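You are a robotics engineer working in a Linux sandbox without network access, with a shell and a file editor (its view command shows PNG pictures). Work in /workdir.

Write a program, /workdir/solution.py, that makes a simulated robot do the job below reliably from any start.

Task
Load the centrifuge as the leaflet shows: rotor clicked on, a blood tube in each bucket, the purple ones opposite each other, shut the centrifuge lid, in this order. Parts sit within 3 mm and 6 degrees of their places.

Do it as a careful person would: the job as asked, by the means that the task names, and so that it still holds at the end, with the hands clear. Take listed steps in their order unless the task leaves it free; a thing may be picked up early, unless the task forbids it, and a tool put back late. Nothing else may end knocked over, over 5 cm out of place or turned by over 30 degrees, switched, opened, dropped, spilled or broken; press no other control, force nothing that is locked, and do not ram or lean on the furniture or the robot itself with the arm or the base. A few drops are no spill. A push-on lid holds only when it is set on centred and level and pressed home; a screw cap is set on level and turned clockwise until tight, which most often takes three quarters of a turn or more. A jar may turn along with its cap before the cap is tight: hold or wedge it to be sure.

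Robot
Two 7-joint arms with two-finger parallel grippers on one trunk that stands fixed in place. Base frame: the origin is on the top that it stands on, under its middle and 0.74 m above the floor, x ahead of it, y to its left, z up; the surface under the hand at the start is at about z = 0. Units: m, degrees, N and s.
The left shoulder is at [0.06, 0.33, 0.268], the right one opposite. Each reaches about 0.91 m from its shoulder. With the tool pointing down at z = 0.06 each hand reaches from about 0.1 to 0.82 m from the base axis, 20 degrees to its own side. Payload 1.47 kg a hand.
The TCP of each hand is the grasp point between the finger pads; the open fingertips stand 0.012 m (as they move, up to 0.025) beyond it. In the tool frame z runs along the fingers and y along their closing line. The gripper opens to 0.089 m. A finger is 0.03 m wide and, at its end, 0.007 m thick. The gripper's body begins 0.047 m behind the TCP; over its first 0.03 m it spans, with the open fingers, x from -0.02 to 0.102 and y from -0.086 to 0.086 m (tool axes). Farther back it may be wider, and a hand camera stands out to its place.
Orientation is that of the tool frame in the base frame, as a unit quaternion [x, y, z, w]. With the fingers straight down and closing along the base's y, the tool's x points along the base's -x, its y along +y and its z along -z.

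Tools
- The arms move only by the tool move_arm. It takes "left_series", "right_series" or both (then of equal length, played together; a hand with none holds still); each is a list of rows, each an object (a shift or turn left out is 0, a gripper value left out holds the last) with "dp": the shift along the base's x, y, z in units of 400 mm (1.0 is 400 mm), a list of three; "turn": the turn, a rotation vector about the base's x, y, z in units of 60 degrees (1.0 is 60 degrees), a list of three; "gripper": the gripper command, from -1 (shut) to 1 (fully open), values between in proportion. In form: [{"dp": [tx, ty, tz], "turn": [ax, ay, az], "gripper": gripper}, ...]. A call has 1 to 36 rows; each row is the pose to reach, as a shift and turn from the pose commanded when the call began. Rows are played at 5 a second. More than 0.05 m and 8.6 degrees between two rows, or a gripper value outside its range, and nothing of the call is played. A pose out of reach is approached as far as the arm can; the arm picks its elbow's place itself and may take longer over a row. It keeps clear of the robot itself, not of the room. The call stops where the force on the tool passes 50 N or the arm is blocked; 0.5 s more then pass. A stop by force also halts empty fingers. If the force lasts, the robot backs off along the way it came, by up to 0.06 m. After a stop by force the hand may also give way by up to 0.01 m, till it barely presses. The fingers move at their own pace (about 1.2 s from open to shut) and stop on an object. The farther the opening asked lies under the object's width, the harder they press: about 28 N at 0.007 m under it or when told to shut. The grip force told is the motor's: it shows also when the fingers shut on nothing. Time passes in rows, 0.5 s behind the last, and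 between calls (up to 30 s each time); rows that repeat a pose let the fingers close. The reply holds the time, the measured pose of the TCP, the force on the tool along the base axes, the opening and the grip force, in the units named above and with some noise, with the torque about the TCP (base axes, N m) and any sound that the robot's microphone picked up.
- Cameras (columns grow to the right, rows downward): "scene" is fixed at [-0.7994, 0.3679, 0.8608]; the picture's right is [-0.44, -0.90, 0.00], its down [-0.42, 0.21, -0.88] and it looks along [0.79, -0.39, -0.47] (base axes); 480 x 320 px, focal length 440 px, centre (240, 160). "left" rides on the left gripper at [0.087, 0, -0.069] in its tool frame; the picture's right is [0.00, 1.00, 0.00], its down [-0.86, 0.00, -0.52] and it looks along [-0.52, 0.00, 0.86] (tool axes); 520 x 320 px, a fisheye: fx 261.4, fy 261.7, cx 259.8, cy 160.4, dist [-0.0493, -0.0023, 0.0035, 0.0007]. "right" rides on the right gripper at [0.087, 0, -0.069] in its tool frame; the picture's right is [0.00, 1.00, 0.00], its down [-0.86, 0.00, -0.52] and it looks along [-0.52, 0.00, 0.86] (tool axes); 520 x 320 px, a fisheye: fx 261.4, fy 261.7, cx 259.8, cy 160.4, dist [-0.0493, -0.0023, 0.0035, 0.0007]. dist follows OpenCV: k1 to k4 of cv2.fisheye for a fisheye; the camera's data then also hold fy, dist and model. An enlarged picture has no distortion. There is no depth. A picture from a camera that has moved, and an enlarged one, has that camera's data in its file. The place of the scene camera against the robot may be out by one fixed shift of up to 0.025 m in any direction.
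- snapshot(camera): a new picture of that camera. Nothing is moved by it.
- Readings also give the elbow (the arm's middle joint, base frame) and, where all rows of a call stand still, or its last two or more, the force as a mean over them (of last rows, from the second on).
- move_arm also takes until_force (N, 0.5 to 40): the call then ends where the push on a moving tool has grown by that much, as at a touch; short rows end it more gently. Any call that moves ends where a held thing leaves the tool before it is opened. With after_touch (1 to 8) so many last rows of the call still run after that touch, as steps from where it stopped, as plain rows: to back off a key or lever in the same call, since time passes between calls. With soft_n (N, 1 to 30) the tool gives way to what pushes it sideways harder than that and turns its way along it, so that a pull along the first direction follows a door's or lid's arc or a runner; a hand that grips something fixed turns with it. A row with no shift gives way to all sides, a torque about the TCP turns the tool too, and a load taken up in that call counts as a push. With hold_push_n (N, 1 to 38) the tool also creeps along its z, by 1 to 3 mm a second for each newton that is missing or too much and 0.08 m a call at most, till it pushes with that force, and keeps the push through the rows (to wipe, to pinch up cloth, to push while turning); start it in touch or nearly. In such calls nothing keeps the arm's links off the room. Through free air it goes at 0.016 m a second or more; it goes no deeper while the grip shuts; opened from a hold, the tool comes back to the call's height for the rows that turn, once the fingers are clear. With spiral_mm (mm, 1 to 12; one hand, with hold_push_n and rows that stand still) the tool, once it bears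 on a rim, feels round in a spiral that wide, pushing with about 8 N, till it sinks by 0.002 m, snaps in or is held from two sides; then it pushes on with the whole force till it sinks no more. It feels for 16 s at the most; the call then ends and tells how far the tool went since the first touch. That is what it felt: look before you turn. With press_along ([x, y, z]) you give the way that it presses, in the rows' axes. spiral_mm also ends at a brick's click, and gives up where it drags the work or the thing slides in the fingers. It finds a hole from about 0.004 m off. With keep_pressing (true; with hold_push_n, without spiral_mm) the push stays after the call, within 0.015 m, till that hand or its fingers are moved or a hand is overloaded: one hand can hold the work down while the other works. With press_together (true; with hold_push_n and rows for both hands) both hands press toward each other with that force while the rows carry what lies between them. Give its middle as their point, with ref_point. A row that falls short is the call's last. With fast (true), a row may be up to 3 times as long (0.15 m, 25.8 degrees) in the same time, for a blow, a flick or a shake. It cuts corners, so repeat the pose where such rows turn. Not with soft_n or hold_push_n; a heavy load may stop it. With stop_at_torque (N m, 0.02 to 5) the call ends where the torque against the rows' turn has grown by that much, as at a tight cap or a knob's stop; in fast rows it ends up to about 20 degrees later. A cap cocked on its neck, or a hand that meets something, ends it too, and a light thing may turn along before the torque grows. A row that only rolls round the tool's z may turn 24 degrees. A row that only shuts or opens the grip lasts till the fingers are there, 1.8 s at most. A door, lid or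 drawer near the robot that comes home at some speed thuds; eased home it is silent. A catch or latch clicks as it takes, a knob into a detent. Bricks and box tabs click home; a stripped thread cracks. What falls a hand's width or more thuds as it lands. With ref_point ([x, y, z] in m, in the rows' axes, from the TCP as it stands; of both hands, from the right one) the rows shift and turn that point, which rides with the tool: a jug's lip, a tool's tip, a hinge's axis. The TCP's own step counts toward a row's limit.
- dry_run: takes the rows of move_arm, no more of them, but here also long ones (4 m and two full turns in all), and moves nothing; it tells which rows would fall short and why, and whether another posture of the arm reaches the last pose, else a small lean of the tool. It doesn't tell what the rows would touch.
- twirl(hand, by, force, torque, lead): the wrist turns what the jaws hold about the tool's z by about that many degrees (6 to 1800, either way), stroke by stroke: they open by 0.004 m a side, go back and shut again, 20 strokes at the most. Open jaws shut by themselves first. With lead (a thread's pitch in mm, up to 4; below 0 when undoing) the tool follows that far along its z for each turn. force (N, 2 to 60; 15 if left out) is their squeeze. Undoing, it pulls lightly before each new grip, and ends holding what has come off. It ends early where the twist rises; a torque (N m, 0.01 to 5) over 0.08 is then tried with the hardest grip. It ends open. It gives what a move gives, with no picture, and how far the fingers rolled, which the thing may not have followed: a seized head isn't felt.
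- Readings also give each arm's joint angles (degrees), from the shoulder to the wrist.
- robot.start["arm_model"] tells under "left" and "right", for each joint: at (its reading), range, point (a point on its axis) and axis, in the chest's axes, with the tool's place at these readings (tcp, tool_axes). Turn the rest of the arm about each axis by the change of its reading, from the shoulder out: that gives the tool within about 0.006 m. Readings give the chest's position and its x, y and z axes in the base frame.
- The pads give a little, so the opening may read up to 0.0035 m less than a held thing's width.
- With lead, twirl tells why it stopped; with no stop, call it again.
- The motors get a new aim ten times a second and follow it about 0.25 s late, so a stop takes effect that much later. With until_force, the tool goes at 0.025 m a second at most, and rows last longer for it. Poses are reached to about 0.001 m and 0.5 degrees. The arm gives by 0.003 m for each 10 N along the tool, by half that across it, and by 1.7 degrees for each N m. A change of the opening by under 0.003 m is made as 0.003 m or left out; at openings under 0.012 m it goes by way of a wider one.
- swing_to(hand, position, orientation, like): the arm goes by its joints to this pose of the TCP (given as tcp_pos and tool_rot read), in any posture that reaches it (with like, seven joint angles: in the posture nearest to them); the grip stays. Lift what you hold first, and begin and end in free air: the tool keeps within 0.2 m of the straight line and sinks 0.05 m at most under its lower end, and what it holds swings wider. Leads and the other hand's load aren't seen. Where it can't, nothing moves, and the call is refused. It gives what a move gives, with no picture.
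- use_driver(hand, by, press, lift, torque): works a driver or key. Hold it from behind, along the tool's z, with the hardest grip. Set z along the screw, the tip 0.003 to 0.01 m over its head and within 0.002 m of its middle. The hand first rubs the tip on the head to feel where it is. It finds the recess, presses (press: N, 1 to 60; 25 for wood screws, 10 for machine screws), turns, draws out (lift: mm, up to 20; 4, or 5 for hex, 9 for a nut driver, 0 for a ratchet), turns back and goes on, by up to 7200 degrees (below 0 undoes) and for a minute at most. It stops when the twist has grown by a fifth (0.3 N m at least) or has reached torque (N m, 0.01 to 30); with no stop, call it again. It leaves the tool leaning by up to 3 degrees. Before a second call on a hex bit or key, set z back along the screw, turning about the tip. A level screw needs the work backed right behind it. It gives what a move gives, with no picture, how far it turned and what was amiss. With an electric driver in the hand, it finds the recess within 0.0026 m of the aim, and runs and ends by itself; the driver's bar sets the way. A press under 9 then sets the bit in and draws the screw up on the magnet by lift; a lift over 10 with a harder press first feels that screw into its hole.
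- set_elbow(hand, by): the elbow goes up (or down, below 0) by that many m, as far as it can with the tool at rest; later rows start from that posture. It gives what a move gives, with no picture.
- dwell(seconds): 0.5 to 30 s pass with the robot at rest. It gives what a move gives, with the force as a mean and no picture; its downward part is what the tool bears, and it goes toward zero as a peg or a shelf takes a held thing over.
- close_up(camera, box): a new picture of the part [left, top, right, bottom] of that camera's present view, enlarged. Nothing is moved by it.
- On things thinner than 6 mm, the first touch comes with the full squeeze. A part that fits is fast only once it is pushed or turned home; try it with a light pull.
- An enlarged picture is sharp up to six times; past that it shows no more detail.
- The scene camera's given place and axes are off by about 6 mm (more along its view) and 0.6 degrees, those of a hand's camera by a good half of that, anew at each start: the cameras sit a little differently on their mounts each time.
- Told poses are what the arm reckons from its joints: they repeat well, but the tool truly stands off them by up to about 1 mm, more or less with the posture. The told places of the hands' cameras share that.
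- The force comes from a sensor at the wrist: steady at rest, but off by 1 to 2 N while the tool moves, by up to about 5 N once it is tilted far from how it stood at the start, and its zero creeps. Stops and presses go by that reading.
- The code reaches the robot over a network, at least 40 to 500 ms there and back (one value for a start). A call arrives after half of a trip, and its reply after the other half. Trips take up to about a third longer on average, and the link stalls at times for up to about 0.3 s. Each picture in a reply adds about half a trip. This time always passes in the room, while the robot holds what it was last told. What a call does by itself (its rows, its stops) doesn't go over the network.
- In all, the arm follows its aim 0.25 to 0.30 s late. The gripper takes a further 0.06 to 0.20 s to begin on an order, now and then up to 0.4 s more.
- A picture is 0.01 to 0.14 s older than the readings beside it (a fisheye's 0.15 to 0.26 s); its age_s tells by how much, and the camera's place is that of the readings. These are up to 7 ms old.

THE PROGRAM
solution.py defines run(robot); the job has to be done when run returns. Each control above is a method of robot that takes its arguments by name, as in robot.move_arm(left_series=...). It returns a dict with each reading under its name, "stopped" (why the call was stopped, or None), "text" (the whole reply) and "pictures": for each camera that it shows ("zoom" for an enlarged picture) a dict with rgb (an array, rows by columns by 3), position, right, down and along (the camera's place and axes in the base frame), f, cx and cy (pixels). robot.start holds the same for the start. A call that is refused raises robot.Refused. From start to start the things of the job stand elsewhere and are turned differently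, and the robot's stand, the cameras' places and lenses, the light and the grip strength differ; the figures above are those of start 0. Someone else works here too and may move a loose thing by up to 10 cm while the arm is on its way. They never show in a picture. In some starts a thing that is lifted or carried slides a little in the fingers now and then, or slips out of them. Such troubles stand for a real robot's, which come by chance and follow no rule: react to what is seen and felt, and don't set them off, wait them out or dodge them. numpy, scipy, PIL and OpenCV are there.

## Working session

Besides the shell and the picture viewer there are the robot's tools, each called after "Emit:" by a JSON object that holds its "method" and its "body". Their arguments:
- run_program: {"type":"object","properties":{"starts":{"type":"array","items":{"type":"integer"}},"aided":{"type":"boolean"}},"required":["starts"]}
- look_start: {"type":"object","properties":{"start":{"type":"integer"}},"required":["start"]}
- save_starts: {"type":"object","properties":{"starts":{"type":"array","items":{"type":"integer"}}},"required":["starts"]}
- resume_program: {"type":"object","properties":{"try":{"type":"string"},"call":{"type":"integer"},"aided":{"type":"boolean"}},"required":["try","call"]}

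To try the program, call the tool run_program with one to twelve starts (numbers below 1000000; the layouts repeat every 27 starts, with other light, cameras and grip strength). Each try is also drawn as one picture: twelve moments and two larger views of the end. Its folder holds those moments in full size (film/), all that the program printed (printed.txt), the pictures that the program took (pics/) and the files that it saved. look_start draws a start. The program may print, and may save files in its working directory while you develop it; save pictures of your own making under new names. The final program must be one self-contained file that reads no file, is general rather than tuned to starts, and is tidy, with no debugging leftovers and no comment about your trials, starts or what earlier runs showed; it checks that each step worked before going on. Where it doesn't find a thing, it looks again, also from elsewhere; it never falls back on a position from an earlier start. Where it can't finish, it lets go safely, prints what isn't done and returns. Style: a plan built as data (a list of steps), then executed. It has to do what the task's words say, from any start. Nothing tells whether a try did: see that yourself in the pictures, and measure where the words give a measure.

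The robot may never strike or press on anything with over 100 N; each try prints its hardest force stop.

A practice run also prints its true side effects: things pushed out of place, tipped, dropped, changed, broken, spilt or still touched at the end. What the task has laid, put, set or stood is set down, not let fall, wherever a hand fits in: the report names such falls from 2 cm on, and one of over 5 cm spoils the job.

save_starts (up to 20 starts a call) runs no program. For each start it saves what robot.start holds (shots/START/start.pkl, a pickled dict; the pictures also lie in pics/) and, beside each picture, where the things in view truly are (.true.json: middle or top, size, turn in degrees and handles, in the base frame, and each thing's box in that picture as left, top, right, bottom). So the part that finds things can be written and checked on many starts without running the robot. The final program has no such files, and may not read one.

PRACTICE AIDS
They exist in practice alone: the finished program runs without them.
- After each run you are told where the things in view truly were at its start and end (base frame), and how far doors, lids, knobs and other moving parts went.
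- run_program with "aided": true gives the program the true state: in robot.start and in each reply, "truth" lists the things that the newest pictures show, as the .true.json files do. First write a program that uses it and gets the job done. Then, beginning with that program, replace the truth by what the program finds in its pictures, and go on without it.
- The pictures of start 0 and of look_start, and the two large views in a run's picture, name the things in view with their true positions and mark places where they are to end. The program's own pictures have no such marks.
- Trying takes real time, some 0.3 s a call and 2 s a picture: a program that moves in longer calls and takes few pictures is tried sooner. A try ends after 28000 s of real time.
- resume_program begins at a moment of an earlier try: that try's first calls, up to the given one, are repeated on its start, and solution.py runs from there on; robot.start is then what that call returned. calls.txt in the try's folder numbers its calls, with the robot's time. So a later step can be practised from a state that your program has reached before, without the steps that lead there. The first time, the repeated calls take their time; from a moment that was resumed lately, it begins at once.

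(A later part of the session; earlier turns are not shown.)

```bash
cd /workdir/dev; sed -n 1,330p src/3_see.py
```

```text
# ---------------------------------------------------------------- pictures
STILL = np.zeros(3)
ON_THE_LEVEL = ((X, STILL, 0.01), (Y, STILL, 0.01))
PITCHES = (0, -5, 5, -10, 10, -16, 16, -24, 24, -34, 34, -45, 45)


class View:
    """A picture of a hand's camera, with that camera's corrections for mount and colour."""

    def __init__(self, picture, fix=np.zeros(6), white=np.ones(3)):
        self.picture, self.white, self.channels = picture, white, {}
        told_axes = np.column_stack([picture[k] for k in ("right", "down", "along")])
        self.place = picture["position"] + told_axes @ fix[:3]
        self.axes = told_axes @ Rotation.from_rotvec(fix[3:]).as_matrix()
        self.tool_turn = Rotation.from_matrix(told_axes @ CAMERA_AXES.T).as_matrix()
        self.tool_place = picture["position"] - self.tool_turn @ CAMERA_PLACE
        self.focal = np.array([picture["f"], picture.get("fy", picture["f"])])
        self.centre = np.array([picture["cx"], picture["cy"]])
        self.bend = picture["dist"] if picture.get("model") == "fisheye" else None
        self.size = np.array(picture["rgb"].shape[1::-1])

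    def stretch(self, angle):
        return 1 + sum(k * angle ** (2 * i + 2) for i, k in enumerate(self.bend))

    def project(self, points):
        local = (points - self.place) @ self.axes
        if self.bend is None:
            return self.centre + self.focal * local[..., :2] / np.maximum(local[..., 2:], 1e-4)
        off = np.linalg.norm(local[..., :2], axis=-1, keepdims=True) + 1e-12
        angle = np.minimum(np.arctan2(off, local[..., 2:]), 1.6)
        return self.centre + self.focal * local[..., :2] / off * angle * self.stretch(angle)

    def on_level(self, pixels, z):
        """Where the pixels' rays meet the height z; far away for rays that do not sink."""
        flat = (pixels - self.centre) / self.focal
        if self.bend is not None:
            angle = bent = np.linalg.norm(flat, axis=-1, keepdims=True) + 1e-12
            for _ in range(6):
                angle = bent / self.stretch(angle)
            flat = flat / bent * np.tan(np.minimum(angle, 1.5))
        rays = np.concatenate([flat, np.ones_like(flat[..., :1])], -1) @ self.axes.T
        return self.place + rays * (z - self.place[2]) / np.minimum(rays[..., 2:], -1e-3)

    def shows(self, pixels):
        inside = ((pixels > 2) & (pixels < self.size - 2)).all(-1)
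        if self.bend is not None:
            inside &= np.linalg.norm((pixels - self.centre) / self.focal, axis=-1) < 0.95
        return inside

    def pixel_size(self, point):
        """The length that one pixel covers at this point."""
        local = (point - self.place) @ self.axes
        return (local[2] if self.bend is None else np.linalg.norm(local)) / self.focal[0]

    @cached_property
    def colours(self):
        return cv2.GaussianBlur(self.picture["rgb"].astype(np.float32), (0, 0), 0.7) / self.white

    def channel(self, tint):
        """An image that is high where the picture has this tint."""
        if tint not in self.channels:
            r, g, b = np.moveaxis(self.colours, -1, 0)
            make = {"light": lambda: np.log(r + g + b + 30), "dark": lambda: -np.log(r + g + b + 30),
                    "red": lambda: np.clip((r - g - np.maximum(0.6 * (g - b), b - g)) / (0.4 * r + 8), 0, 1),
                    "purple": lambda: np.clip((np.minimum(r, b) - g) / (0.2 * np.minimum(r, b) + 5), 0, 1),
                    "blue": lambda: np.clip((b - np.maximum(1.25 * r, g)) / (0.35 * b + 8), 0, 1)}
            self.channels[tint] = make[tint]().astype(np.float32)
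        return self.channels[tint]

    def sample(self, tint, pixels):
        where = [pixels[..., 1] - 0.5, pixels[..., 0] - 0.5]
        return ndimage.map_coordinates(self.channel(tint), where, order=1, mode="nearest")

    def value(self, tint, points):
        return self.sample(tint, self.project(points))

    def find_edges(self, tint, points, normals, reach, either_way=False):
        """Where the tint falls off most along each normal: pixels, and which ones are real edges."""
        pixels = self.project(points)
        steps = np.arange(-reach - 1, reach + 1.01, 0.5)
        values = self.sample(tint, pixels[:, None] + steps[:, None] * normals[:, None])
        if tint in ("dark", "light"):
            sign = 1 if tint == "light" else -1
            linear = np.exp(sign * values)
            values = sign * linear / linear.mean(1, keepdims=True)
        fall = values[:, :-4] - values[:, 4:]
        fall = np.abs(fall) if either_way else fall
        best, rows = fall.argmax(1), np.arange(len(pixels))
        inner = np.clip(best, 1, fall.shape[1] - 2)
        before, peak, after = (fall[rows, inner + k] for k in (-1, 0, 1))
        between = np.clip(0.5 * (before - after) / np.minimum(before - 2 * peak + after, -1e-6), -1, 1)
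        found = pixels + (steps[inner + 2] + 0.5 * between)[:, None] * normals
        return found, (best == inner) & (peak > 0.05) & self.shows(pixels)


def circle_marks(view, centre, radius, axes=np.eye(3), count=48):
    """Points on a circle, and its outward normals in the picture."""
    out = compass(np.arange(count) * 360.0 / count) @ axes.T
    points = centre + radius * out
    pixels = view.project(points)
    along = np.roll(pixels, -1, 0) - np.roll(pixels, 1, 0)
    normals = unit(along[:, ::-1] * [1, -1])
    outward = ((view.project(points + 1e-4 * out) - pixels) * normals).sum(1)
    return points, normals * np.sign(outward)[:, None]


def outline_marks(view, part):
    """Points on the outline of a part as this view sees it, and the outward normals there."""
    ring = compass(np.arange(0, 360, 7.5)) @ part.axes.T
    pieces = []
    for piece in part.kind.outline:
        points = np.vstack([part.at(depth) + radius * ring for depth, radius in piece])
        pixels = view.project(points)
        order = cv2.convexHull(pixels.astype(np.float32), returnPoints=False)[:, 0]
        points, pixels = points[order], pixels[order]
        sides = np.roll(pixels, -1, 0) - pixels
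        normals = unit(sides[:, ::-1] * [1, -1])
        normals *= np.sign(((pixels - pixels.mean(0)) * normals).sum(1))[:, None]
        pieces.append((points, pixels, normals, np.linalg.norm(sides, axis=1)))
    spacing = max(1.5, 0.001 / view.pixel_size(part.top))
    marks, outward = [], []
    for piece in pieces:
        points, _, normals, lengths = piece
        ends = np.cumsum(lengths)
        run = np.arange(0, ends[-1], spacing)
        side = np.searchsorted(ends, run, "right")
        share = ((ends[side] - run) / lengths[side])[:, None]
        spots = share * points[side] + (1 - share) * np.roll(points, -1, 0)[side]
        free = np.ones(len(spots), bool)
        for _, corners, walls, _ in (other for other in pieces if other is not piece):
            beyond = view.project(spots) @ walls.T - (corners * walls).sum(1)
            free &= beyond.max(1) > spacing
        marks.append(spots[free])
        outward.append(normals[side][free])
    return np.vstack(marks), np.vstack(outward)


def ring_marks(view, rotor):
    """The far half of each ring's outer edge, and the near half of the edge of its hole."""
    marks, outward = [], []
    for centre in ring_centres(rotor):
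        for radius, sink, far in ((RING_OUTER, 0.0, True), (RING_INNER, 0.002, False)):
            middle = centre - sink * rotor.axes[:, 2]
            points, normals = circle_marks(view, middle, radius, rotor.axes, 24)
            facing = unit(points - middle) @ unit(middle - view.place)
            keep = facing > -0.08 if far else facing < 0.08
            marks.append(points[keep])
            outward.append(normals[keep])
    return np.vstack(marks), np.vstack(outward)


def mouth_marks(view, bucket):
    return circle_marks(view, bucket.top, MOUTH_RADIUS, bucket.axes)


def collar_marks(view, bucket):
    """The far half of the edge of a bucket's top."""
    points, normals = circle_marks(view, bucket.top, BUCKET.width / 2, bucket.axes)
    keep = unit(points - bucket.top) @ unit(bucket.top - view.place) > -0.05
    return points[keep], normals[keep]


def glass_marks(view, tube):
    """The two long edges of a tube's glass."""
    axis = np.linspace(tube.at(0.022), tube.at(0.075), 24)
    out = np.vstack([side * unit(np.cross(axis - view.place, tube.axes[:, 2])) for side in (-1, 1)])
    points = np.tile(axis, (2, 1)) + tube.kind.girth / 2 * out
    return points, unit(view.project(points + 1e-3 * out) - view.project(points))


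def edges_of(kind):
    """What marks the edges of a part, each with the tint that falls off there."""
    more = {ROTOR: [(ring_marks, "light")], BUCKET: [(mouth_marks, "dark")]}
    return [(outline_marks, kind.tint)] + more.get(kind, [])


def behind_fingers(view, gap, points):
    """Which points the fingers hide or border on in this view."""
    hidden = np.zeros(len(points), bool)
    for side in (-1, 1):
        corners = np.array([(x, side * (gap / 2 + y), z) for x in (-0.016, 0.016)
                            for y in (-0.0012, 0.012) for z in (-0.035, fingertip(gap) + 0.001)])
        hull = cv2.convexHull(view.project(view.tool_place + corners @ view.tool_turn.T).astype(np.float32))
        hidden |= [cv2.pointPolygonTest(hull, tuple(map(float, p)), False) > 0 for p in view.project(points)]
    return hidden


def fit_part(view, part, freedoms, gap, edges, reaches=(0.004, 0.002, 0.0012, 0.0008)):
    """Move a part until its edges lie on the picture's. Gives the part and the share that fits.

    Each freedom is (shift, turn, spread): a way the part may move, about its top, and how far.
    """
    shifts = np.array([f[0] * f[2] for f in freedoms])
    turns = np.array([f[1] * f[2] for f in freedoms])
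    scale = view.pixel_size(part.top)

    def moved(amounts):
        turn = Rotation.from_rotvec(np.radians(amounts @ turns)).as_matrix()
        return replace(part, top=part.top + amounts @ shifts, axes=turn @ part.axes)

    amounts, share = np.zeros(len(freedoms)), 0.0
    for reach in reaches:
        now, batches, wanted = moved(amounts), [], 0
        for marks, tint in edges:
            points, normals = marks(view, now)
            pixels, real = view.find_edges(tint, points, normals, max(2.0, reach / scale), tint == "light")
            seen = ~behind_fingers(view, gap, points)
            wanted += seen.sum()
            batches.append([a[real & seen] for a in ((points - now.top) @ now.axes, normals, pixels)])
        local, normals, pixels = (np.vstack(b) for b in zip(*batches))
        if len(local) < 12:
            return part, 0.0
        noise = max(0.0002, 0.3 * scale, reach / 6)

        def misses(trial):
            there = moved(trial)
            off = ((view.project(there.top + local @ there.axes.T) - pixels) * normals).sum(1)
            return np.r_[off * scale / noise, 2 * trial]

        result = least_squares(misses, amounts, loss="cauchy", max_nfev=15)
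        amounts = result.x
        share = (np.abs(result.fun[:len(local)]) * noise < max(0.0005, scale)).sum() / wanted
    return moved(amounts), float(share)


def best_fit(fits):
    return max(fits, key=lambda fit: fit[1], default=(None, 0.0))


def fit_bucket(view, bucket, reach, gap):
    """The fit of an upright bucket within reach of this one, found by its black mouth."""
    steps = np.arange(-reach, reach + 1e-6, 0.0015)
    tops, ring = bucket.top + np.array(list(product(steps, steps, [0.0]))), compass(np.arange(0, 360, 20.0))
    core, funnel, face, beyond = (view.value("light", tops[:, None] + radius * ring)
                                  for radius in (0.003, 0.007, 0.0113, 0.016))
    rises = np.minimum(face - core, 0.6) + np.minimum(face - funnel, 0.4) + np.clip(beyond - face, -0.2, 0.2)
    scores = rises.mean(1) - 2 * face.std(1)
    if scores.max() < 0.4:
        return bucket, 0.0
    darkest = np.where(scores >= 0.4, scores - 0.6 * face.mean(1), -np.inf).argmax()
    edges = [(collar_marks, "dark"), (mouth_marks, "dark")]
    return fit_part(view, replace(bucket, top=tops[darkest]), ON_THE_LEVEL, gap, edges, (0.002, 0.0012, 0.0008))


def settle_height(view, bucket, gap):
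    """The bucket on the bench or in its rack, whichever fits the picture better."""
    tries = [replace(bucket, top=view.on_level(view.project(bucket.top), z)) for z in (BUCKET.rest_z, RACKED_Z)]
    return max(tries, key=lambda b: fit_part(view, b, ON_THE_LEVEL, gap, edges_of(BUCKET), (0.0012, 0.0008))[1])


def fit_upright(view, part, reach, gap):
    """The fit of an upright part of this kind and height within reach of this one."""
    kind = part.kind
    if kind is BUCKET:
        return fit_bucket(view, part, reach, gap)
    guesses = [p.top for p in spot_standing(view, kind, part.top[2]) if apart(p.top, part.top) < reach]
    away = unit(level(part.top - view.place, 0.0))
    starts = [part.top] + [top + back * away for top in guesses[:2] for back in (0, -0.005, -0.01, 0.005)]
    seen, share = best_fit(fit_part(view, replace(part, top=top), ON_THE_LEVEL, gap, edges_of(kind)[:1])
                           for top in starts)
    if kind is ROTOR and share > 0.3:
        seen, share = fit_part(view, turn_rotor(view, seen), [*ON_THE_LEVEL, (STILL, UP, 10)], gap, edges_of(kind))
    return seen, share * (apart(seen.top, part.top) < reach)


def fit_lying(view, part, gap):
    """The fit of a lying part near this one. A bucket is tried with its foot at either end."""
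    kind, middle = part.kind, part.kind.tinted_length / 2
    headings = heading(-part.axes[:, 2]) + np.array([0] if kind in TUBES else [0, 180])
    starts = [lying(kind, middle + shift * kind.width, part.at(middle), toward)
              for toward in headings for shift in (0, -0.27, 0.27)]
    edges = [(outline_marks, kind.tint)] + [(glass_marks, "light")] * (kind in TUBES)
    return best_fit(fit_part(view, start, [*ON_THE_LEVEL, (STILL, UP, 15)], gap, edges) for start in starts)


def fit_fallen(view, guess, reach, gap, supports):
    """The fit of a part that shows within reach of the guess, however it lies or stands.

    supports(place) gives the heights on which something may rest at a place.
    """
    kind, middle, fits = guess.kind, guess.kind.tinted_length / 2, []
    sight = unit(guess.at(middle) - view.place)

    def likely(parts, support):
        return [p for p in parts if support in supports(p.at(kind.length / 2))
                and np.linalg.norm(np.cross(p.at(middle) - view.place, sight)) < reach][:3]

    for support in (0.0, BUCKET_RACK_Z, TUBE_RACK_Z):
        fits += [fit_lying(view, part, gap) for part in likely(spot_lying(view, kind, support), support)]
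        if kind is BUCKET or not support:
            standing = likely(spot_standing(view, kind, kind.rest_z + support), support)
            fits += [fit_part(view, part, ON_THE_LEVEL, gap, edges_of(kind), (0.0012, 0.0008))
                     for part, share in (fit_upright(view, p, 0.015, gap) for p in standing) if share > 0.5]
    return best_fit(fits)


def fit_held(view, held, gap, wary):
    """The fit of a part in the fingers. It may have slid; that it has tipped takes more proof unless wary."""
    kind, across = held.kind, view.tool_turn[:, 1]
    pads = held.at(kind.grip_depth - PAD_BACK)

    def fit(slide, pitch=None):
        turn = about(across, pitch or 0.0)
        start = held.carried(pads - turn @ (pads + slide * held.axes[:, 2]), turn)
        freedoms = [(across, STILL, 0.0004), (start.axes[:, 2], STILL, 0.005)]
        if pitch is not None:
            freedoms += [(STILL, across, 4), (STILL, np.cross(across, start.axes[:, 2]), 3)]
        return fit_part(view, start, freedoms, gap, edges_of(kind))

    straight = best_fit(fit(slide) for slide in (0.0, 0.005, -0.005, 0.01))
    if kind in TUBES or (straight[1] > 0.75 and not wary):
        return straight
    tipped = best_fit(fit(slide, pitch) for slide in (0.0, 0.006) for pitch in PITCHES)
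    return tipped if tipped[1] > straight[1] + (0.0 if wary else 0.14) else straight


def turn_rotor(view, rotor):
    """The rotor turned about its axis to where its rings show best."""
    def sharpness(trial):
        points, normals = ring_marks(view, trial)
        pixels, step = view.project(points), normals * max(1.5, 0.001 / view.pixel_size(rotor.top))
        jump = np.abs(view.sample("light", pixels + step) - view.sample("light", pixels - step))
        return np.minimum(jump, 0.3)[view.shows(pixels)].sum()

    return max((replace(rotor, axes=rotor.axes @ about(UP, a)) for a in np.arange(-30, 30, 1.5)),
               key=sharpness)


def contrast(view, tint, inner, outer):
    """How far the tint at the inner points stands above that at the outer ones, place by place."""
```

```bash
cd /workdir/dev; sed -n 330,548p src/3_see.py
```

```text
    """How far the tint at the inner points stands above that at the outer ones, place by place."""
    pixels = view.project(np.stack(inner + outer, 1))
    values = view.sample(tint, pixels)
    inside, outside = np.sort(values[:, :len(inner)], 1), np.sort(values[:, len(inner):], 1)
    above = 0.5 * (inside[:, 0] + inside.mean(1) - outside[:, -2] - outside.mean(1))
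    return np.where((inside[:, 1] - outside[:, -2] > 0.4 * above) & view.shows(pixels).all(1), above, 0)


def blur_margin(view, points):
    return np.maximum(0.004, 2.5 * np.linalg.norm(points - view.place, axis=1) / view.focal[0])[:, None]


def standing_scores(view, kind, tops):
    """How much a part of this kind standing with its top at each place stands out."""
    radius, depth = kind.width / 2, kind.tinted_length
    away = unit((tops - view.place) * [1, 1, 0])
    across, clear = np.cross(UP, away), radius + blur_margin(view, tops)
    inner = [tops - share * depth * UP for share in (0.0, 0.25, 0.5, 0.8)]
    inner += [tops + 0.6 * radius * d for d in (away, across, -across)]
    outer = [tops + clear * (np.cos(a) * away + np.sin(a) * across) for a in np.radians([-90, -45, 0, 45, 90])]
    low = tops - 0.7 * depth * UP
    outer += [low + (clear + 0.002) * across, low - (clear + 0.002) * across]
    if kind in (BUCKET, ROTOR):
        outer.append(tops - depth * UP - (clear + 0.004) * away)
    return contrast(view, kind.tint, inner, outer)


def lying_scores(view, kind, middles, toward):
    """How much a part lying this way stands out, with the middle of its tinted length at each place."""
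    radius, half = kind.width / 2, kind.tinted_length / 2
    along, rays, clear = compass(toward), unit(middles - view.place), blur_margin(view, middles)
    across = unit(np.cross(rays, along))
    end = half + clear + radius * np.tan(np.arcsin(np.abs(rays @ along)))[:, None]
    inner, outer = ([middles + s * half * along + side * aside * across for s in (-0.7, 0, 0.7) for side in (-1, 1)]
                    for aside in (0.5 * radius, radius + clear))
    scores = contrast(view, kind.tint, inner, outer + [middles - end * along, middles + end * along])
    if kind is BUCKET:
        return scores
    glass = middles + np.linspace(0.014, 0.068, 12)[:, None, None] * along
    inside = np.array([view.value("light", glass + aside * across) for aside in (-0.004, 0, 0.004)])
    left, right = (view.value("light", glass + side * (0.0065 + clear) * across) for side in (-1, 1))
    unlike = np.maximum(inside - np.maximum(left, right), np.minimum(left, right) - inside)
    return np.tanh(2 * scores) * (0.3 + np.tanh(5 * np.maximum(unlike, 0)).mean((0, 1)))


def tinted_places(view, kind, z, spacing):
    """Places at this height that the picture shows in the tint of this kind."""
    image = view.channel(kind.tint)
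    floor = np.median(image) + 0.25 if kind is BUCKET else 0.2
    pixels = np.argwhere(image > floor)[:, ::-1] + 0.5
    places = view.on_level(pixels[view.shows(pixels)], z)
    places = places[np.linalg.norm(places - view.place, axis=1) < 0.8]
    return places[np.unique(np.round(places[:, :2] / spacing), axis=0, return_index=True)[1]]


def peaks(places, scores, spacing):
    """The numbers of the places that score well and better than those around them, best first."""
    found, scores = [], scores.copy()
    while len(found) < 20 and len(scores) and scores.max() > 0.3:
        found.append(scores.argmax())
        scores[np.linalg.norm(places - places[found[-1]], axis=1) < spacing] = 0
    return found


def spot_standing(view, kind, top_z):
    """The parts of this kind that seem to stand with their tops at this height, best first."""
    tops = tinted_places(view, kind, top_z, 0.0015)
    scores, doubts = standing_scores(view, kind, tops), 0.006 + 0.02 * np.linalg.norm(tops - view.place, axis=1)
    return [Part(kind, tops[i], np.eye(3), scores[i], doubts[i]) for i in peaks(tops, scores, 1.1 * kind.width)]


def spot_lying(view, kind, support):
    """The parts of this kind that seem to lie on a support of this height, best first."""
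    middles = tinted_places(view, kind, support + (kind.width + kind.girth) / 4, kind.width / 7)
    headings = np.arange(0.0, 180.0, 10) if kind is BUCKET else np.arange(0.0, 360.0, 5)
    scores = np.array([lying_scores(view, kind, middles, toward) for toward in headings])
    return [lying(kind, kind.tinted_length / 2, middles[i], headings[scores[:, i].argmax()], scores[:, i].max())
            for i in peaks(middles, scores.max(0), 0.5 * kind.width)]


def like_a_hole(view, bucket, bench_light):
    """From 0 to 1: how much a seeming bucket is ringed by white, as a hole in a rack is."""
    middle = view.on_level(view.project(bucket.at(0.02)), BUCKET_RACK_Z)
    ring = view.value("light", middle + 0.021 * compass(np.arange(0, 360, 30.0)))
    return float(np.clip((np.percentile(ring, 25) - bench_light) / 0.25, 0, 1))


def is_dark(view, bucket):
    """Whether the top of a seeming bucket is darker than most of the picture."""
    face = view.value("light", bucket.top + 0.0113 * compass(np.arange(0, 360, 20.0)))
    return np.median(face) < np.median(view.channel("light")) - 0.15


def spot_bowl(view):
    """The likeliest place of the bowl in a picture (white around a dark hollow), and its score."""
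    cell, pad = 0.004, 32
    xs, ys = (view.place[i] + np.arange(-0.8, 0.8, cell) for i in (0, 1))
    grid = np.stack([*np.meshgrid(xs, ys, indexing="ij"), np.full((len(xs), len(ys)), RIM_Z)], -1)
    pixels = view.project(grid)
    light = np.where(view.shows(pixels), view.sample("light", pixels), np.nan)

    def shifted(offset):
        i, j = np.round(offset[:2] / cell).astype(int) + pad
        return light[i:i + len(xs) - 2 * pad, j:j + len(ys) - 2 * pad]

    rim = np.mean([np.nan_to_num(np.clip(shifted(0.114 * d) - shifted(0.097 * d), -0.4, 0.4))
                   for d in compass(np.arange(0, 360, 10.0))], 0)
    middles = grid[pad:-pad, pad:-pad]
    white = np.mean([np.nan_to_num(shifted(0.115 * d)) for d in compass(np.arange(0, 360, 45.0))], 0)
    cone = np.clip(white - view.value("light", middles - 0.055 * UP), 0, 1)
    scores = rim / 0.4 * (0.5 + 0.5 * cone)
    best = np.unravel_index(scores.argmax(), scores.shape)
    return level(middles[best], 0.0), float(scores[best])


def housing_marks():
    """Points on the straight edges of the housing's top and their outward directions."""
    run = np.linspace(-0.08, 0.08, 17)
    marks = [((s * HOUSING_SIDE, t - 0.01, RIM_Z), (s, 0, 0)) for s in (-1, 1) for t in run]
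    marks += [((t, HOUSING_FRONT, RIM_Z), (0, -1, 0)) for t in run]
    return np.array([m[0] for m in marks]), np.array([m[1] for m in marks], float)


def spot_heading(views, spindle):
    """The turn of the centrifuge: white at its front and corners, dark at the hinge, a blue tab."""
    points, outward = housing_marks()
    hinge = np.array([(x, HINGE[1], HINGE[2]) for x in (-0.03, 0, 0.03)])
    tab = HINGE + about(X, -LID_OPEN) @ [0, -TAB_REACH, 0]

    def score(degrees):
        turn, total = about(UP, degrees), 0.0
        for view in views:
            inside, outside = (spindle + (points + d * outward) @ turn.T for d in (-0.007, 0.007))
            drop = np.clip(view.value("light", inside) - view.value("light", outside), -0.3, 0.3)
            total += (drop * view.shows(view.project(inside))).mean()
            at_hinge, at_front = (view.value("light", spindle + (hinge * [1, s, 1]) @ turn.T) for s in (1, -1))
            total += 0.3 * np.clip(at_front - at_hinge, -0.6, 0.6).mean()
            total += 0.2 * min(0.5, view.value("blue", (spindle + turn @ tab)[None])[0])
        return total

    return max(np.arange(-180.0, 180.0, 2.0), key=score)


def housing_white(views, spindle):
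    """The colour that a camera gives the white top of the housing, at unit brightness."""
    rim = spindle + RIM_Z * UP + 0.113 * compass(np.arange(0, 360, 5.0))
    colours = []
    for view in views:
        pixels = view.project(rim)
        u, v = pixels[view.shows(pixels)].astype(int).T
        colours.append(view.colours[v, u])
    colours = np.vstack(colours)
    white = np.median(colours[colours.sum(1) >= np.median(colours.sum(1))], 0)
    return white / white.mean()


def spot_lid(view, bench):
    """The lid's angle by where its blue tab shows, or None."""
    side = bench.turn[:, 0]

    def score(angle):
        def blue(reaches, asides):
            points = np.array([bench.tab(angle, r) + a * side for r in reaches for a in asides])
            return (view.value("blue", points) * view.shows(view.project(points))).mean()
        return blue((0.234, 0.243, 0.252), (-0.02, 0, 0.02)) - 0.5 * blue((0.22, 0.266), (-0.015, 0.015))

    best = max(np.arange(-3.0, LID_OPEN + 5, 0.5), key=score)
    return float(best) if score(best) > 0.15 else None


def fit_centrifuge(pictures, spindle, degrees):
    """Fit a camera's mount and the centrifuge's place to pictures of the empty bowl.

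    Gives the mount's correction, the spindle, the centrifuge's turn and the share that fits.
    """
    sides, outward = housing_marks()
    spreads = np.r_[np.full(3, 0.004), np.full(3, np.radians(0.5)), 0.05, 0.05, 20.0]
    origin = np.r_[np.zeros(6), spindle[:2], degrees]
    painted = [View(p) for p in pictures]
    amounts, share = np.zeros(9), 0.0

    def state(trial):
        values = origin + trial * spreads
        return [View(p, values[:6]) for p in pictures], np.r_[values[6:8], 0.0], about(UP, values[8])

    for reach in (0.014, 0.008, 0.004, 0.002, 0.0012, 0.0012):
        views, centre, turn = state(amounts)
        batches, wanted = [], 0
        for view, source in zip(views, painted):
            view.channels = source.channels
            groups = [circle_marks(view, centre + RIM_Z * UP, RIM_RADIUS, count=96)]
            for (z, radius), sign in zip(CONE, (1, -1)):
                points, normals = circle_marks(view, centre + z * UP, radius, count=64)
                keep = sign * unit((points - centre) * [1, 1, 0]) @ unit((centre - view.place) * [1, 1, 0]) > 0.45
                groups.append((points[keep], normals[keep]))
            points = centre + sides @ turn.T
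            normals = unit(view.project(points + 1e-3 * outward @ turn.T) - view.project(points))
            keep = ((points - view.place) * (outward @ turn.T)).sum(1) > 0.01
            groups.append((points[keep], -normals[keep]))
            points, normals = (np.vstack(g) for g in zip(*groups))
            scale = view.pixel_size(centre + RIM_Z * UP)
            pixels, real = view.find_edges("dark", points, normals, max(2.0, reach / scale))
            wanted += view.shows(view.project(points)).sum()
            batches.append((((points - centre) @ turn)[real], normals[real], pixels[real], scale))
        noise = max(0.00025, reach / 6)

        def misses(trial):
            views, centre, turn = state(trial)
            offs = [((view.project(centre + local @ turn.T) - pixels) * normals).sum(1) * scale / noise
                    for view, (local, normals, pixels, scale) in zip(views, batches)]
            return np.concatenate(offs + [2 * trial])

        result = least_squares(misses, amounts, loss="cauchy", max_nfev=15)
        amounts = result.x
        share = (np.abs(result.fun[:-9]) * noise < 0.0007).sum() / max(wanted, 1)
    values = origin + amounts * spreads
    return values[:6], np.r_[values[6:8], 0.0], float(values[8]), float(share)
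```

```bash
cd /workdir/dev; cat src/5_bench.py src/6_ways.py
```

```text
# ---------------------------------------------------------------- model of the bench
def slab(z):
    return prism((0, 0, z - 0.5), (3, 3, 0.5))


class Bench:
    """The centrifuge with what stands around it, the parts that wait and those that are in."""

    def __init__(self, spindle, degrees):
        self.spindle, self.degrees = spindle, degrees
        self.lid_angle = LID_OPEN
        self.rotor_degrees = None
        self.waiting, self.seated, self.vacated = [], [], []

    @property
    def turn(self):
        return about(UP, self.degrees)

    def box(self, origin, centre, half, corner=0.0, tilt=0.0, hole=-1.0):
        """An obstacle in the centrifuge's frame, tilted backward about a line through origin."""
        axes = self.turn @ about(X, -tilt)
        return prism(self.spindle + self.turn @ origin + axes @ centre, half, corner, axes, hole)

    def housing(self, hole=-1.0):
        middle, half = (HOUSING_BACK + HOUSING_FRONT) / 2, (HOUSING_BACK - HOUSING_FRONT) / 2
        return [self.box(0 * UP, (0, 0, RIM_Z / 2), (HOUSING_SIDE, HOUSING_BACK, RIM_Z / 2), 0.035, hole=hole),
                self.box(0 * UP, (0, middle - half + 0.017, RIM_Z / 2), (0.1, 0.02, RIM_Z / 2), 0.02)]

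    def lid(self, degrees, spare=0.0):
        """The lid at this angle; with some edge to spare, without its tab."""
        discs = [self.box(HINGE, (0, -HINGE[1], z), (r - spare, r - spare, h), r - spare, degrees)
                 for z, r, h in ((0.003, LID_RADIUS, 0.011), (0.022, 0.095, 0.014))]
        tab = self.box(HINGE, (0, -TAB_REACH, 0.002), (TAB_WIDTH / 2, 0.013, 0.007), tilt=degrees)
        return discs if spare else discs + [tab]

    def leaflet(self, behind=0.0):
        """The room beside the centrifuge in which the leaflet leans."""
        return self.box(np.array([0.375, 0.02 + behind, 0.0]), (0, 0.1, 0.165), (0.245, 0.1, 0.165), tilt=24)

    def fixtures(self):
        walls = [self.box(0 * UP, (0, WALL_BEHIND + 0.5, 0), (3, 0.5, 3)),
                 self.box(0 * UP, (WALL_BESIDE + 0.5, 0, 0), (0.5, 3, 3))]
        return MAST + FEET + walls + [self.leaflet()]

    def from_afar(self):
        """Obstacles for long moves, which pass over all small things."""
        full_bowl = rod(self.spindle, self.spindle + 0.15 * UP, 0.06)
        return self.fixtures() + self.housing() + self.lid(self.lid_angle) + [slab(0.09), full_bowl]

    @property
    def tube_holes(self):
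        return [level(p.top, 0.0) for p in self.waiting + self.vacated
                if p.kind in TUBES and p.score > 0.75 and not p.fallen]

    def close_by(self, without=None, floor=0.0):
        """Obstacles for short moves between the small things."""
        parts = [p for p in self.waiting if p.score > 0.45 and not (without and p.same_as(without))] + self.seated
        rods = [rod(p.at(p.kind.length), p.top, p.kind.width / 2) for p in parts]
        rods += [rod(hole, hole + TUBE_RACK_Z * UP, 0.032) for hole in self.tube_holes]
        return self.fixtures() + self.housing(RIM_RADIUS) + self.lid(self.lid_angle) + [slab(floor)] + rods

    def at_best(self, part):
        """The part where it would have most room, within the doubt about its place."""
        tops = part.top + min(part.doubt, 0.01) * compass(np.arange(0.0, 360.0, 45))
        return replace(part, top=tops[distance_to(self.close_by(part, -1.0), tops).argmax()])

    def forget(self, part):
        self.waiting = [p for p in self.waiting if not p.same_as(part)]

    def supports(self, place):
        """The heights on which a fallen part may rest at this place."""
        if distance_to(self.housing(), level(place, RIM_Z / 2)) < 0:
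            return ()
        return 0.0, TUBE_RACK_Z if any(apart(hole, place) < 0.04 for hole in self.tube_holes) else BUCKET_RACK_Z

    def standing_spots(self, kind):
        """Places that parts were taken from and where one of this kind can stand."""
        former = {ROTOR: (ROTOR,), BUCKET: (ROTOR, BUCKET)}.get(kind, TUBES)
        spots = [Part(kind, level(p.top, kind.rest_z), np.eye(3), 1.0, 0.003)
                 for p in self.vacated if p.kind in former]
        return [spot for spot in spots if self.is_free(spot)]

    def lying_spots(self, kind):
        """Ways for a bucket or a tube to lie where something has stood on the bare bench."""
        if kind is ROTOR:
            return []
        spots = [lying(kind, kind.length / 2, level(p.top, kind.width / 2 + 0.002), toward)
                 for p in self.vacated if p.top[2] < RACKED_Z - 0.003 for toward in np.arange(0.0, 360.0, 45)]
        prisms = self.close_by(floor=-1.0)
        return [spot for spot in spots if distance_to(prisms, spot.spine).min() > kind.width]

    def is_free(self, spot):
        return all(apart(point, spot.top) > 2 * spot.kind.width for p in self.waiting for point in p.spine)

    def screens(self):
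        """What hides the bench from a camera."""
        return MAST + self.housing() + self.lid(self.lid_angle) + [self.leaflet(0.09)]

    def covers(self, points, edge=0.0):
        local = (points - self.spindle) @ self.turn
        return (np.abs(local[..., 0]) < 0.7 - edge) & (np.abs(local[..., 1] - 0.025) < 0.41 - edge)

    def cells(self):
        """Spots that cover the bench."""
        grid = np.array([(x, y, 0.05) for x in np.arange(-0.65, 0.66, 0.05) for y in np.arange(-0.35, 0.41, 0.05)])
        spots = self.spindle + grid @ self.turn.T
        return spots[distance_to(self.screens(), spots) > 0.01]

    def seat(self, kind, number, spindle):
        """The part as it sits in the end. The seats count from the one along the hinge."""
        if kind is ROTOR:
            return Part(kind, level(spindle, kind.seat_z), self.turn)
        ring = spindle + RING_PITCH * compass(np.float64(self.rotor_degrees + 60 * number))
        return Part(kind, level(ring, kind.seat_z), np.eye(3))

    def tab(self, degrees, reach=TAB_REACH):
        return self.spindle + self.turn @ (HINGE + about(X, -degrees) @ [0, -reach, 0.002])


def in_sight(eye, points, prisms, samples):
    """Which points can be seen from the eye past the prisms."""
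    rays = points[:, None] + np.linspace(0, 0.9, samples)[:, None] * (eye - points)[:, None]
    return distance_to(prisms, rays).min(1) > 0.004


def past_balls(eye, points, balls):
    """Which points can be seen from the eye past the balls."""
    balls = balls[np.linalg.norm(balls[:, :3] - eye, axis=1) > 0.05]
    lengths, rays = np.linalg.norm(points - eye, axis=1), unit(points - eye)
    along = np.clip(rays @ (balls[:, :3] - eye).T, 0, lengths[:, None])
    misses = np.linalg.norm(eye + along[..., None] * rays[:, None] - balls[:, :3], axis=2)
    return (misses > balls[:, 3] + 0.003).all(1)


def coverage(view, cells, screens):
    """How well a wide picture shows each of the cells, from 0 to 1."""
    pixels = view.project(cells)
    worth = np.clip((0.75 - np.linalg.norm(cells - view.place, axis=1)) / 0.35, 0, 1) * view.shows(pixels)
    worth[(pixels[:, 1] > 0.62 * view.size[1]) & (np.abs(pixels[:, 0] - view.centre[0]) > 40)] = 0
    if worth.any():
        worth[worth > 0] *= in_sight(view.place, cells[worth > 0], screens, 14)
    return worth


# ---------------------------------------------------------------- choosing postures
TAB_GRIP_REACH = 0.247
LID_ANGLES = np.linspace(LID_OPEN, 0.0, 6)


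@dataclass(frozen=True)
class Grips:
    """The ways of holding the tool that are tried together."""
    yaw_step: float
    leans: tuple         # about the closing line
    rolls: tuple         # across it: a bucket tips along in part as the fingers shut
    offsets: tuple       # of the pads from the part's head: toward the camera, or along it if it lies
    rise: float          # of the pads above their usual place
    retreats: tuple      # how far the part is lifted, and then drawn back along the tool
    swivels: tuple       # of the elbow
    play: float          # of the open fingers, as a share of the usual
    floor: float         # the height that the hand keeps above
    least_room: float
    highest_cost: float

    def gap(self, kind):
        return kind.width + self.play * (0.018 if kind in TUBES else 0.026)


USUAL = Grips(yaw_step=15.0, leans=(0, 8, -8, 18, -18, 30, -30), rolls=(0,), offsets=(0.0,), rise=0.0,
              retreats=((0.05, 0.05),), swivels=(0, -0.5, 0.5, -1, 1), play=1.0, floor=LOW_THINGS_Z,
              least_room=0.012, highest_cost=14.0)
AWKWARD = Grips(yaw_step=7.5, leans=(0, -6, -12, 12, -20, 20, -28, 35, -36, -45, 50, 65), rolls=(0, -15, 15),
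                offsets=(0.0, -0.006, 0.006, -0.01, 0.01), rise=0.003, retreats=((0.05, 0.05), (0.015, 0.11)),
                swivels=(0, -0.5, 0.5, -1, 1, -2.4, 2.4, -2.9, 2.9), play=0.55, floor=0.0,
                least_room=0.005, highest_cost=np.inf)
RAISING = replace(AWKWARD, leans=(25, 35, 45, 15, 55, 65), rolls=(0, -10, 10), offsets=(0.0,), play=0.7, floor=-0.005)
SHIFTING = replace(RAISING, leans=(0, 15, -15, 30, -30, 45, -45), offsets=(0.0, 0.027, 0.04, 0.052, 0.064))


@dataclass
class Way:
    """A short run of tool poses, the postures that reach them and what speaks against it."""
    hand: Hand = None
    cost: float = np.inf
    places: np.ndarray = None
    turns: np.ndarray = None
    postures: np.ndarray = None
    goal: Part = None        # the part that it leads to, or the place for the load
    grips: Grips = USUAL

    def __bool__(self):
        return bool(np.isfinite(self.cost))


def cheapest(ways):
    return min(ways, key=lambda way: way.cost, default=Way())


def best_way(hand, spaces, places, turns, extra=0.0, shunned=(), grips=USUAL, goal=None):
    """The best of several runs of poses (run, pose), each pose judged in its own space.

    Runs with the camera on a shunned side, or near a pose that the robot refused, count as worse.
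    """
    def crowding(rooms):
        return 60 * np.maximum(0, 0.05 - rooms) + 200 * np.maximum(0, 0.014 - rooms)

    linkage = hand.linkage
    room = np.min([space.hand_room(places[:, k], turns[:, k]) for k, space in enumerate(spaces)], 0)
    costs = extra + crowding(room) + sum(2 * np.maximum(turns[:, 0, :, 0] @ side, 0) ** 2 for side in shunned)
    for place, turn in zip(*linkage.tool(hand.barred)):
        unlike = (((places - place) / 0.012) ** 2).sum(2) + (((turns - turn) / 0.4) ** 2).sum((2, 3))
        costs += 12 * np.exp(-unlike.min(1))
    runs = [run for run in np.argsort(costs) if room[run] > grips.least_room][:120]
    runs, swivels = np.repeat(runs, len(grips.swivels)).astype(int), np.tile(grips.swivels, len(runs))
    postures, rooms = np.zeros((len(runs), len(spaces), 7)), np.ones(len(runs))
    alive = np.arange(len(runs))
    for k, space in enumerate(spaces):
        if len(alive):
            seed = postures[alive, k - 1] if k else None
            q, holds = linkage.solve(places[runs[alive], k], turns[runs[alive], k], swivels[alive], seed)
            postures[alive, k], alive = q, alive[holds]
        if len(alive):
            rooms[alive] = np.minimum(rooms[alive], space.clearances(postures[alive, k])[:, 0])
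            alive = alive[rooms[alive] > grips.least_room]
    if not len(alive):
        return Way()
    q, runs = postures[alive], runs[alive]
    slack = np.minimum(q - linkage.limits[:, 0], linkage.limits[:, 1] - q).min((1, 2))
    straight_wrist = np.maximum(0, 0.3 - np.abs(q[:, :, 5]).min(1))
    effort = np.abs(q[:, 0] - hand.posture) @ [0.1, 0.1, 0.1, 0.1, 0.2, 0.1, 0.15]
    costs = (costs[runs] + 1.2 * np.abs(swivels[alive]) + crowding(rooms[alive])
             + 3 * np.maximum(0, 0.25 - slack) + 3 * straight_wrist + effort)
    best = costs.argmin()
    return Way(hand, float(costs[best]), places[runs[best]], turns[runs[best]], q[best], goal, grips)


def grip_pose(part, turn):
    """Where the TCP is when the pads lie on the part with the tool turned like this."""
    pads = part.at(part.kind.grip_depth - PAD_BACK)
    return pads - (fingertip(part.kind.width) - PAD_BACK) * turn[..., 2]


def in_tool_frame(part, place, turn):
    return part.carried(-turn.T @ place, turn.T)


def gripped(part, place, turn):
    """The part in the tool's frame, once the pads have centred it and lined it up with them."""
    load, depth = in_tool_frame(part, place, turn), part.kind.grip_depth - PAD_BACK
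    axis = unit(load.axes[:, 2] * [1, 0, 1])
    tip = Rotation.align_vectors([axis], [load.axes[:, 2]])[0].as_matrix()
    return replace(load, top=load.at(depth) * [1, 0, 1] + depth * axis, axes=tip @ load.axes)


def narrow_gap(kind):
    return kind.width + (0.02 if kind is ROTOR else 0.011)


def runs_to_standing(part, lean, grips):
    """Places (over, near, at, lifted, drawn back, clear), tool turns and costs for taking an upright part."""
    kind = part.kind
    tries = product(np.arange(0, 360, grips.yaw_step), grips.rolls if kind is BUCKET else (0,), grips.offsets,
                    ((0.09, 0.05),) if kind in TUBES else grips.retreats)
    yaws, rolls, offsets, lifts, backs = np.array([np.hstack(row) for row in tries]).T
    turns = np.array([tool_down(yaw, lean) @ about(X, roll) for yaw, roll in zip(yaws, rolls)])
    at = grip_pose(part, turns) + offsets[:, None] * compass(yaws) + grips.rise * UP
    near, lift = at - backs[:, None] * turns[:, :, 2], np.outer(lifts, UP)
    over = level(near, np.maximum(near[:, 2], 0.135))
    clear = level(near, np.maximum(near[:, 2] + lifts, at[:, 2] + 0.11))
    costs = np.abs(rolls) / 8 + (offsets / 0.006) ** 2 + 1.5 * (lifts < 0.05)
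    return np.stack([over, near, at, at + lift, near + lift, clear], 1), turns, costs


def runs_to_lying(part, lean, grips):
    """The same for a lying part, with the fingers leaning toward its foot and all but touching its support."""
    kind, toward = part.kind, heading(-part.axes[:, 2])
    tries = product((1, -1), grips.rolls, grips.offsets, grips.retreats)
    sides, rolls, offsets, lifts, backs = np.array(
        [np.hstack(row) for row in tries if row[0] * lean >= -30 and row[2] < kind.length - 0.018]).T
    turns = np.array([about(part.axes[:, 2], roll) @ tool_down(toward + 90 * (1 - side), side * lean)
                      for side, roll in zip(sides, rolls)])
    depths = 0.009 + offsets + 0.012 * np.clip(lean / 35, -1, 1)
    corner_z = part.top[2] - min(kind.width / 2 - 0.002, 0.009)
    tip_z = corner_z + np.abs(turns[:, 2, :2]) @ [0.015, grips.gap(kind) / 2 + 0.007]
    at = level(part.at(depths[:, None]), tip_z) - fingertip(kind.width) * turns[:, :, 2]
    near = at + np.outer(lifts, UP)
    back = near - (backs - 0.05)[:, None] * turns[:, :, 2]
    over, clear = (level(back, np.maximum(back[:, 2], z)) for z in (0.135, 0.2))
    return np.stack([over, near, at, near, back, clear], 1), turns, np.abs(rolls) / 5 + (lifts < 0.05)


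def way_to_take(hand, space, part, lean, grips, extra, shunned):
    """The best way to a part, from where the camera sees it, and away with it."""
    places, turns, costs = (runs_to_standing if part.upright else runs_to_lying)(part, lean, grips)
    plainest = costs.argmin()
    laden = replace(space, gap=part.kind.width, load=gripped(part, places[plainest, 2], turns[plainest]))
    eyes = places[:, 0] + turns @ CAMERA_PLACE
    hidden = distance_to(space.prisms, np.linspace(part.top + 0.01 * UP, eyes, 25, axis=1)).min(1) < 0.008
    return best_way(hand, [space] * 5 + [laden if part.upright else space], places, np.repeat(turns[:, None], 6, 1),
                    extra + costs + 5 * hidden, shunned, grips, part)


def by_the_head(load):
    """Whether the fingers leave the part free below its head."""
    depth = (load.top - fingertip(load.kind.width) * UP) @ load.axes[:, 2]
    return depth < load.kind.grip_depth + 0.012


def way_to_seat(hand, space, load, seat, clear_z, shunned):
    """With the load's foot at a clear height, half way down, and with the load in its place."""
    spins = np.arange(0, 360, 60.0 if seat.kind is ROTOR else USUAL.yaw_step)
    turns = np.array([seat.axes @ about(UP, spin) @ load.axes.T for spin in spins])
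    at = seat.top - turns @ load.top
    rise = (clear_z + seat.kind.length - seat.top[2]) * UP
    places = np.stack([at + rise, at + rise / 2, at], 1)
    steep = np.maximum(np.degrees(np.arccos(np.clip(-turns[:, 2, 2], -1, 1))) - 45, 0) / 8
    return best_way(hand, [space] * 3, places, np.repeat(turns[:, None], 3, 1), steep, shunned, goal=seat)


def way_to_shut(hand, spaces, bench):
    """Over the open lid's tab, then with the tab between the pads at each of the lid's angles."""
    places, turns, extra = [], [], []
    for side in (-90, 90):
        for first in (0, 20, -20, 40, -40):
            for last in (0, 15, -15, 30, -30):
                run = [tool_down(bench.degrees + side, lean) for lean in np.linspace(first, last, len(LID_ANGLES))]
                at = [tab_grip(bench, angle, turn) for angle, turn in zip(LID_ANGLES, run)]
                places.append([at[0] - 0.06 * run[0][:, 2], *at, at[-1] + 0.09 * UP])
                turns.append([run[0], *run, run[-1]])
                extra.append((abs(first) + 2 * abs(last)) / 40)
    return best_way(hand, [spaces[0], *spaces, spaces[-1]], np.array(places), np.array(turns), np.array(extra))


def tab_grip(bench, angle, turn):
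    return bench.tab(angle, TAB_GRIP_REACH) - (fingertip(TAB_WIDTH) - 0.007) * turn[:, 2]


def rolls_over(hand, space, target):
    """Postures that differ by the last joint alone, with the fingers pointing at the target."""
    linkage = hand.linkage
    outward, rolls = heading(target - linkage.shoulder), np.radians(np.linspace(-135, 135, 13))
    tries = np.array([(lean, aside, distance, swivel) for lean in (0, 12, 25, 40, 55) for aside in (0, -40, 40)
                      for distance in (0.1, 0.14, 0.2) for swivel in USUAL.swivels if lean or not aside])
    turns = np.array([tool_down(outward + aside, lean) for lean, aside, _, _ in tries])
    q, holds = linkage.solve(target - tries[:, 2:3] * turns[:, :, 2], turns, tries[:, 3])
    sweeps = np.repeat(q[holds, None], len(rolls), 1)
    sweeps[:, :, 6] = rolls if hand.posture[6] < 0 else -rolls
    rooms = np.array([space.clearance(sweep).min() for sweep in sweeps])
    if not (rooms > 0.02).any():
        return None
    costs = np.abs(tries[holds]) @ [0.04, 0.005, 10, 1] + 80 * np.maximum(0, 0.04 - rooms) + 100 * (rooms <= 0.02)
    return sweeps[costs.argmin(), ::4]


def raised_postures(hand, count=900):
    """A spread of postures in which the arm stands tall and takes up little room."""
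    chance = np.random.default_rng(0)
    q = np.tile(np.clip(hand.posture, -2.8, 2.8), (count, 1))
    q[:, 0] += chance.normal(0, 1.1, count)
    q[:, 1:5] = chance.uniform([-0.7, -0.9, 0.7, 0.0], [0.8, 0.9, 1.6, 0.0], (count, 4))
    q[:, 5] = np.pi - q[:, 1] - q[:, 3] - chance.uniform(0, 0.7, count)
    return q[hand.linkage.within_limits(q)]


def legs(linkage, start, goal):
    """The straight way of the joints, cut into legs on which the tool keeps near the chord."""
    places = linkage.tool(np.linspace(start, goal, 9))[0]
    astray = np.linalg.norm(places - np.linspace(places[0], places[-1], 9), axis=1).max()
    dip = places[[0, -1], 2].min() - places[:, 2].min()
    if astray < 0.09 and dip < 0.025 and np.abs(goal - start).max() < 3.3:
        return [goal]
    return legs(linkage, start, (start + goal) / 2) + legs(linkage, (start + goal) / 2, goal)
```

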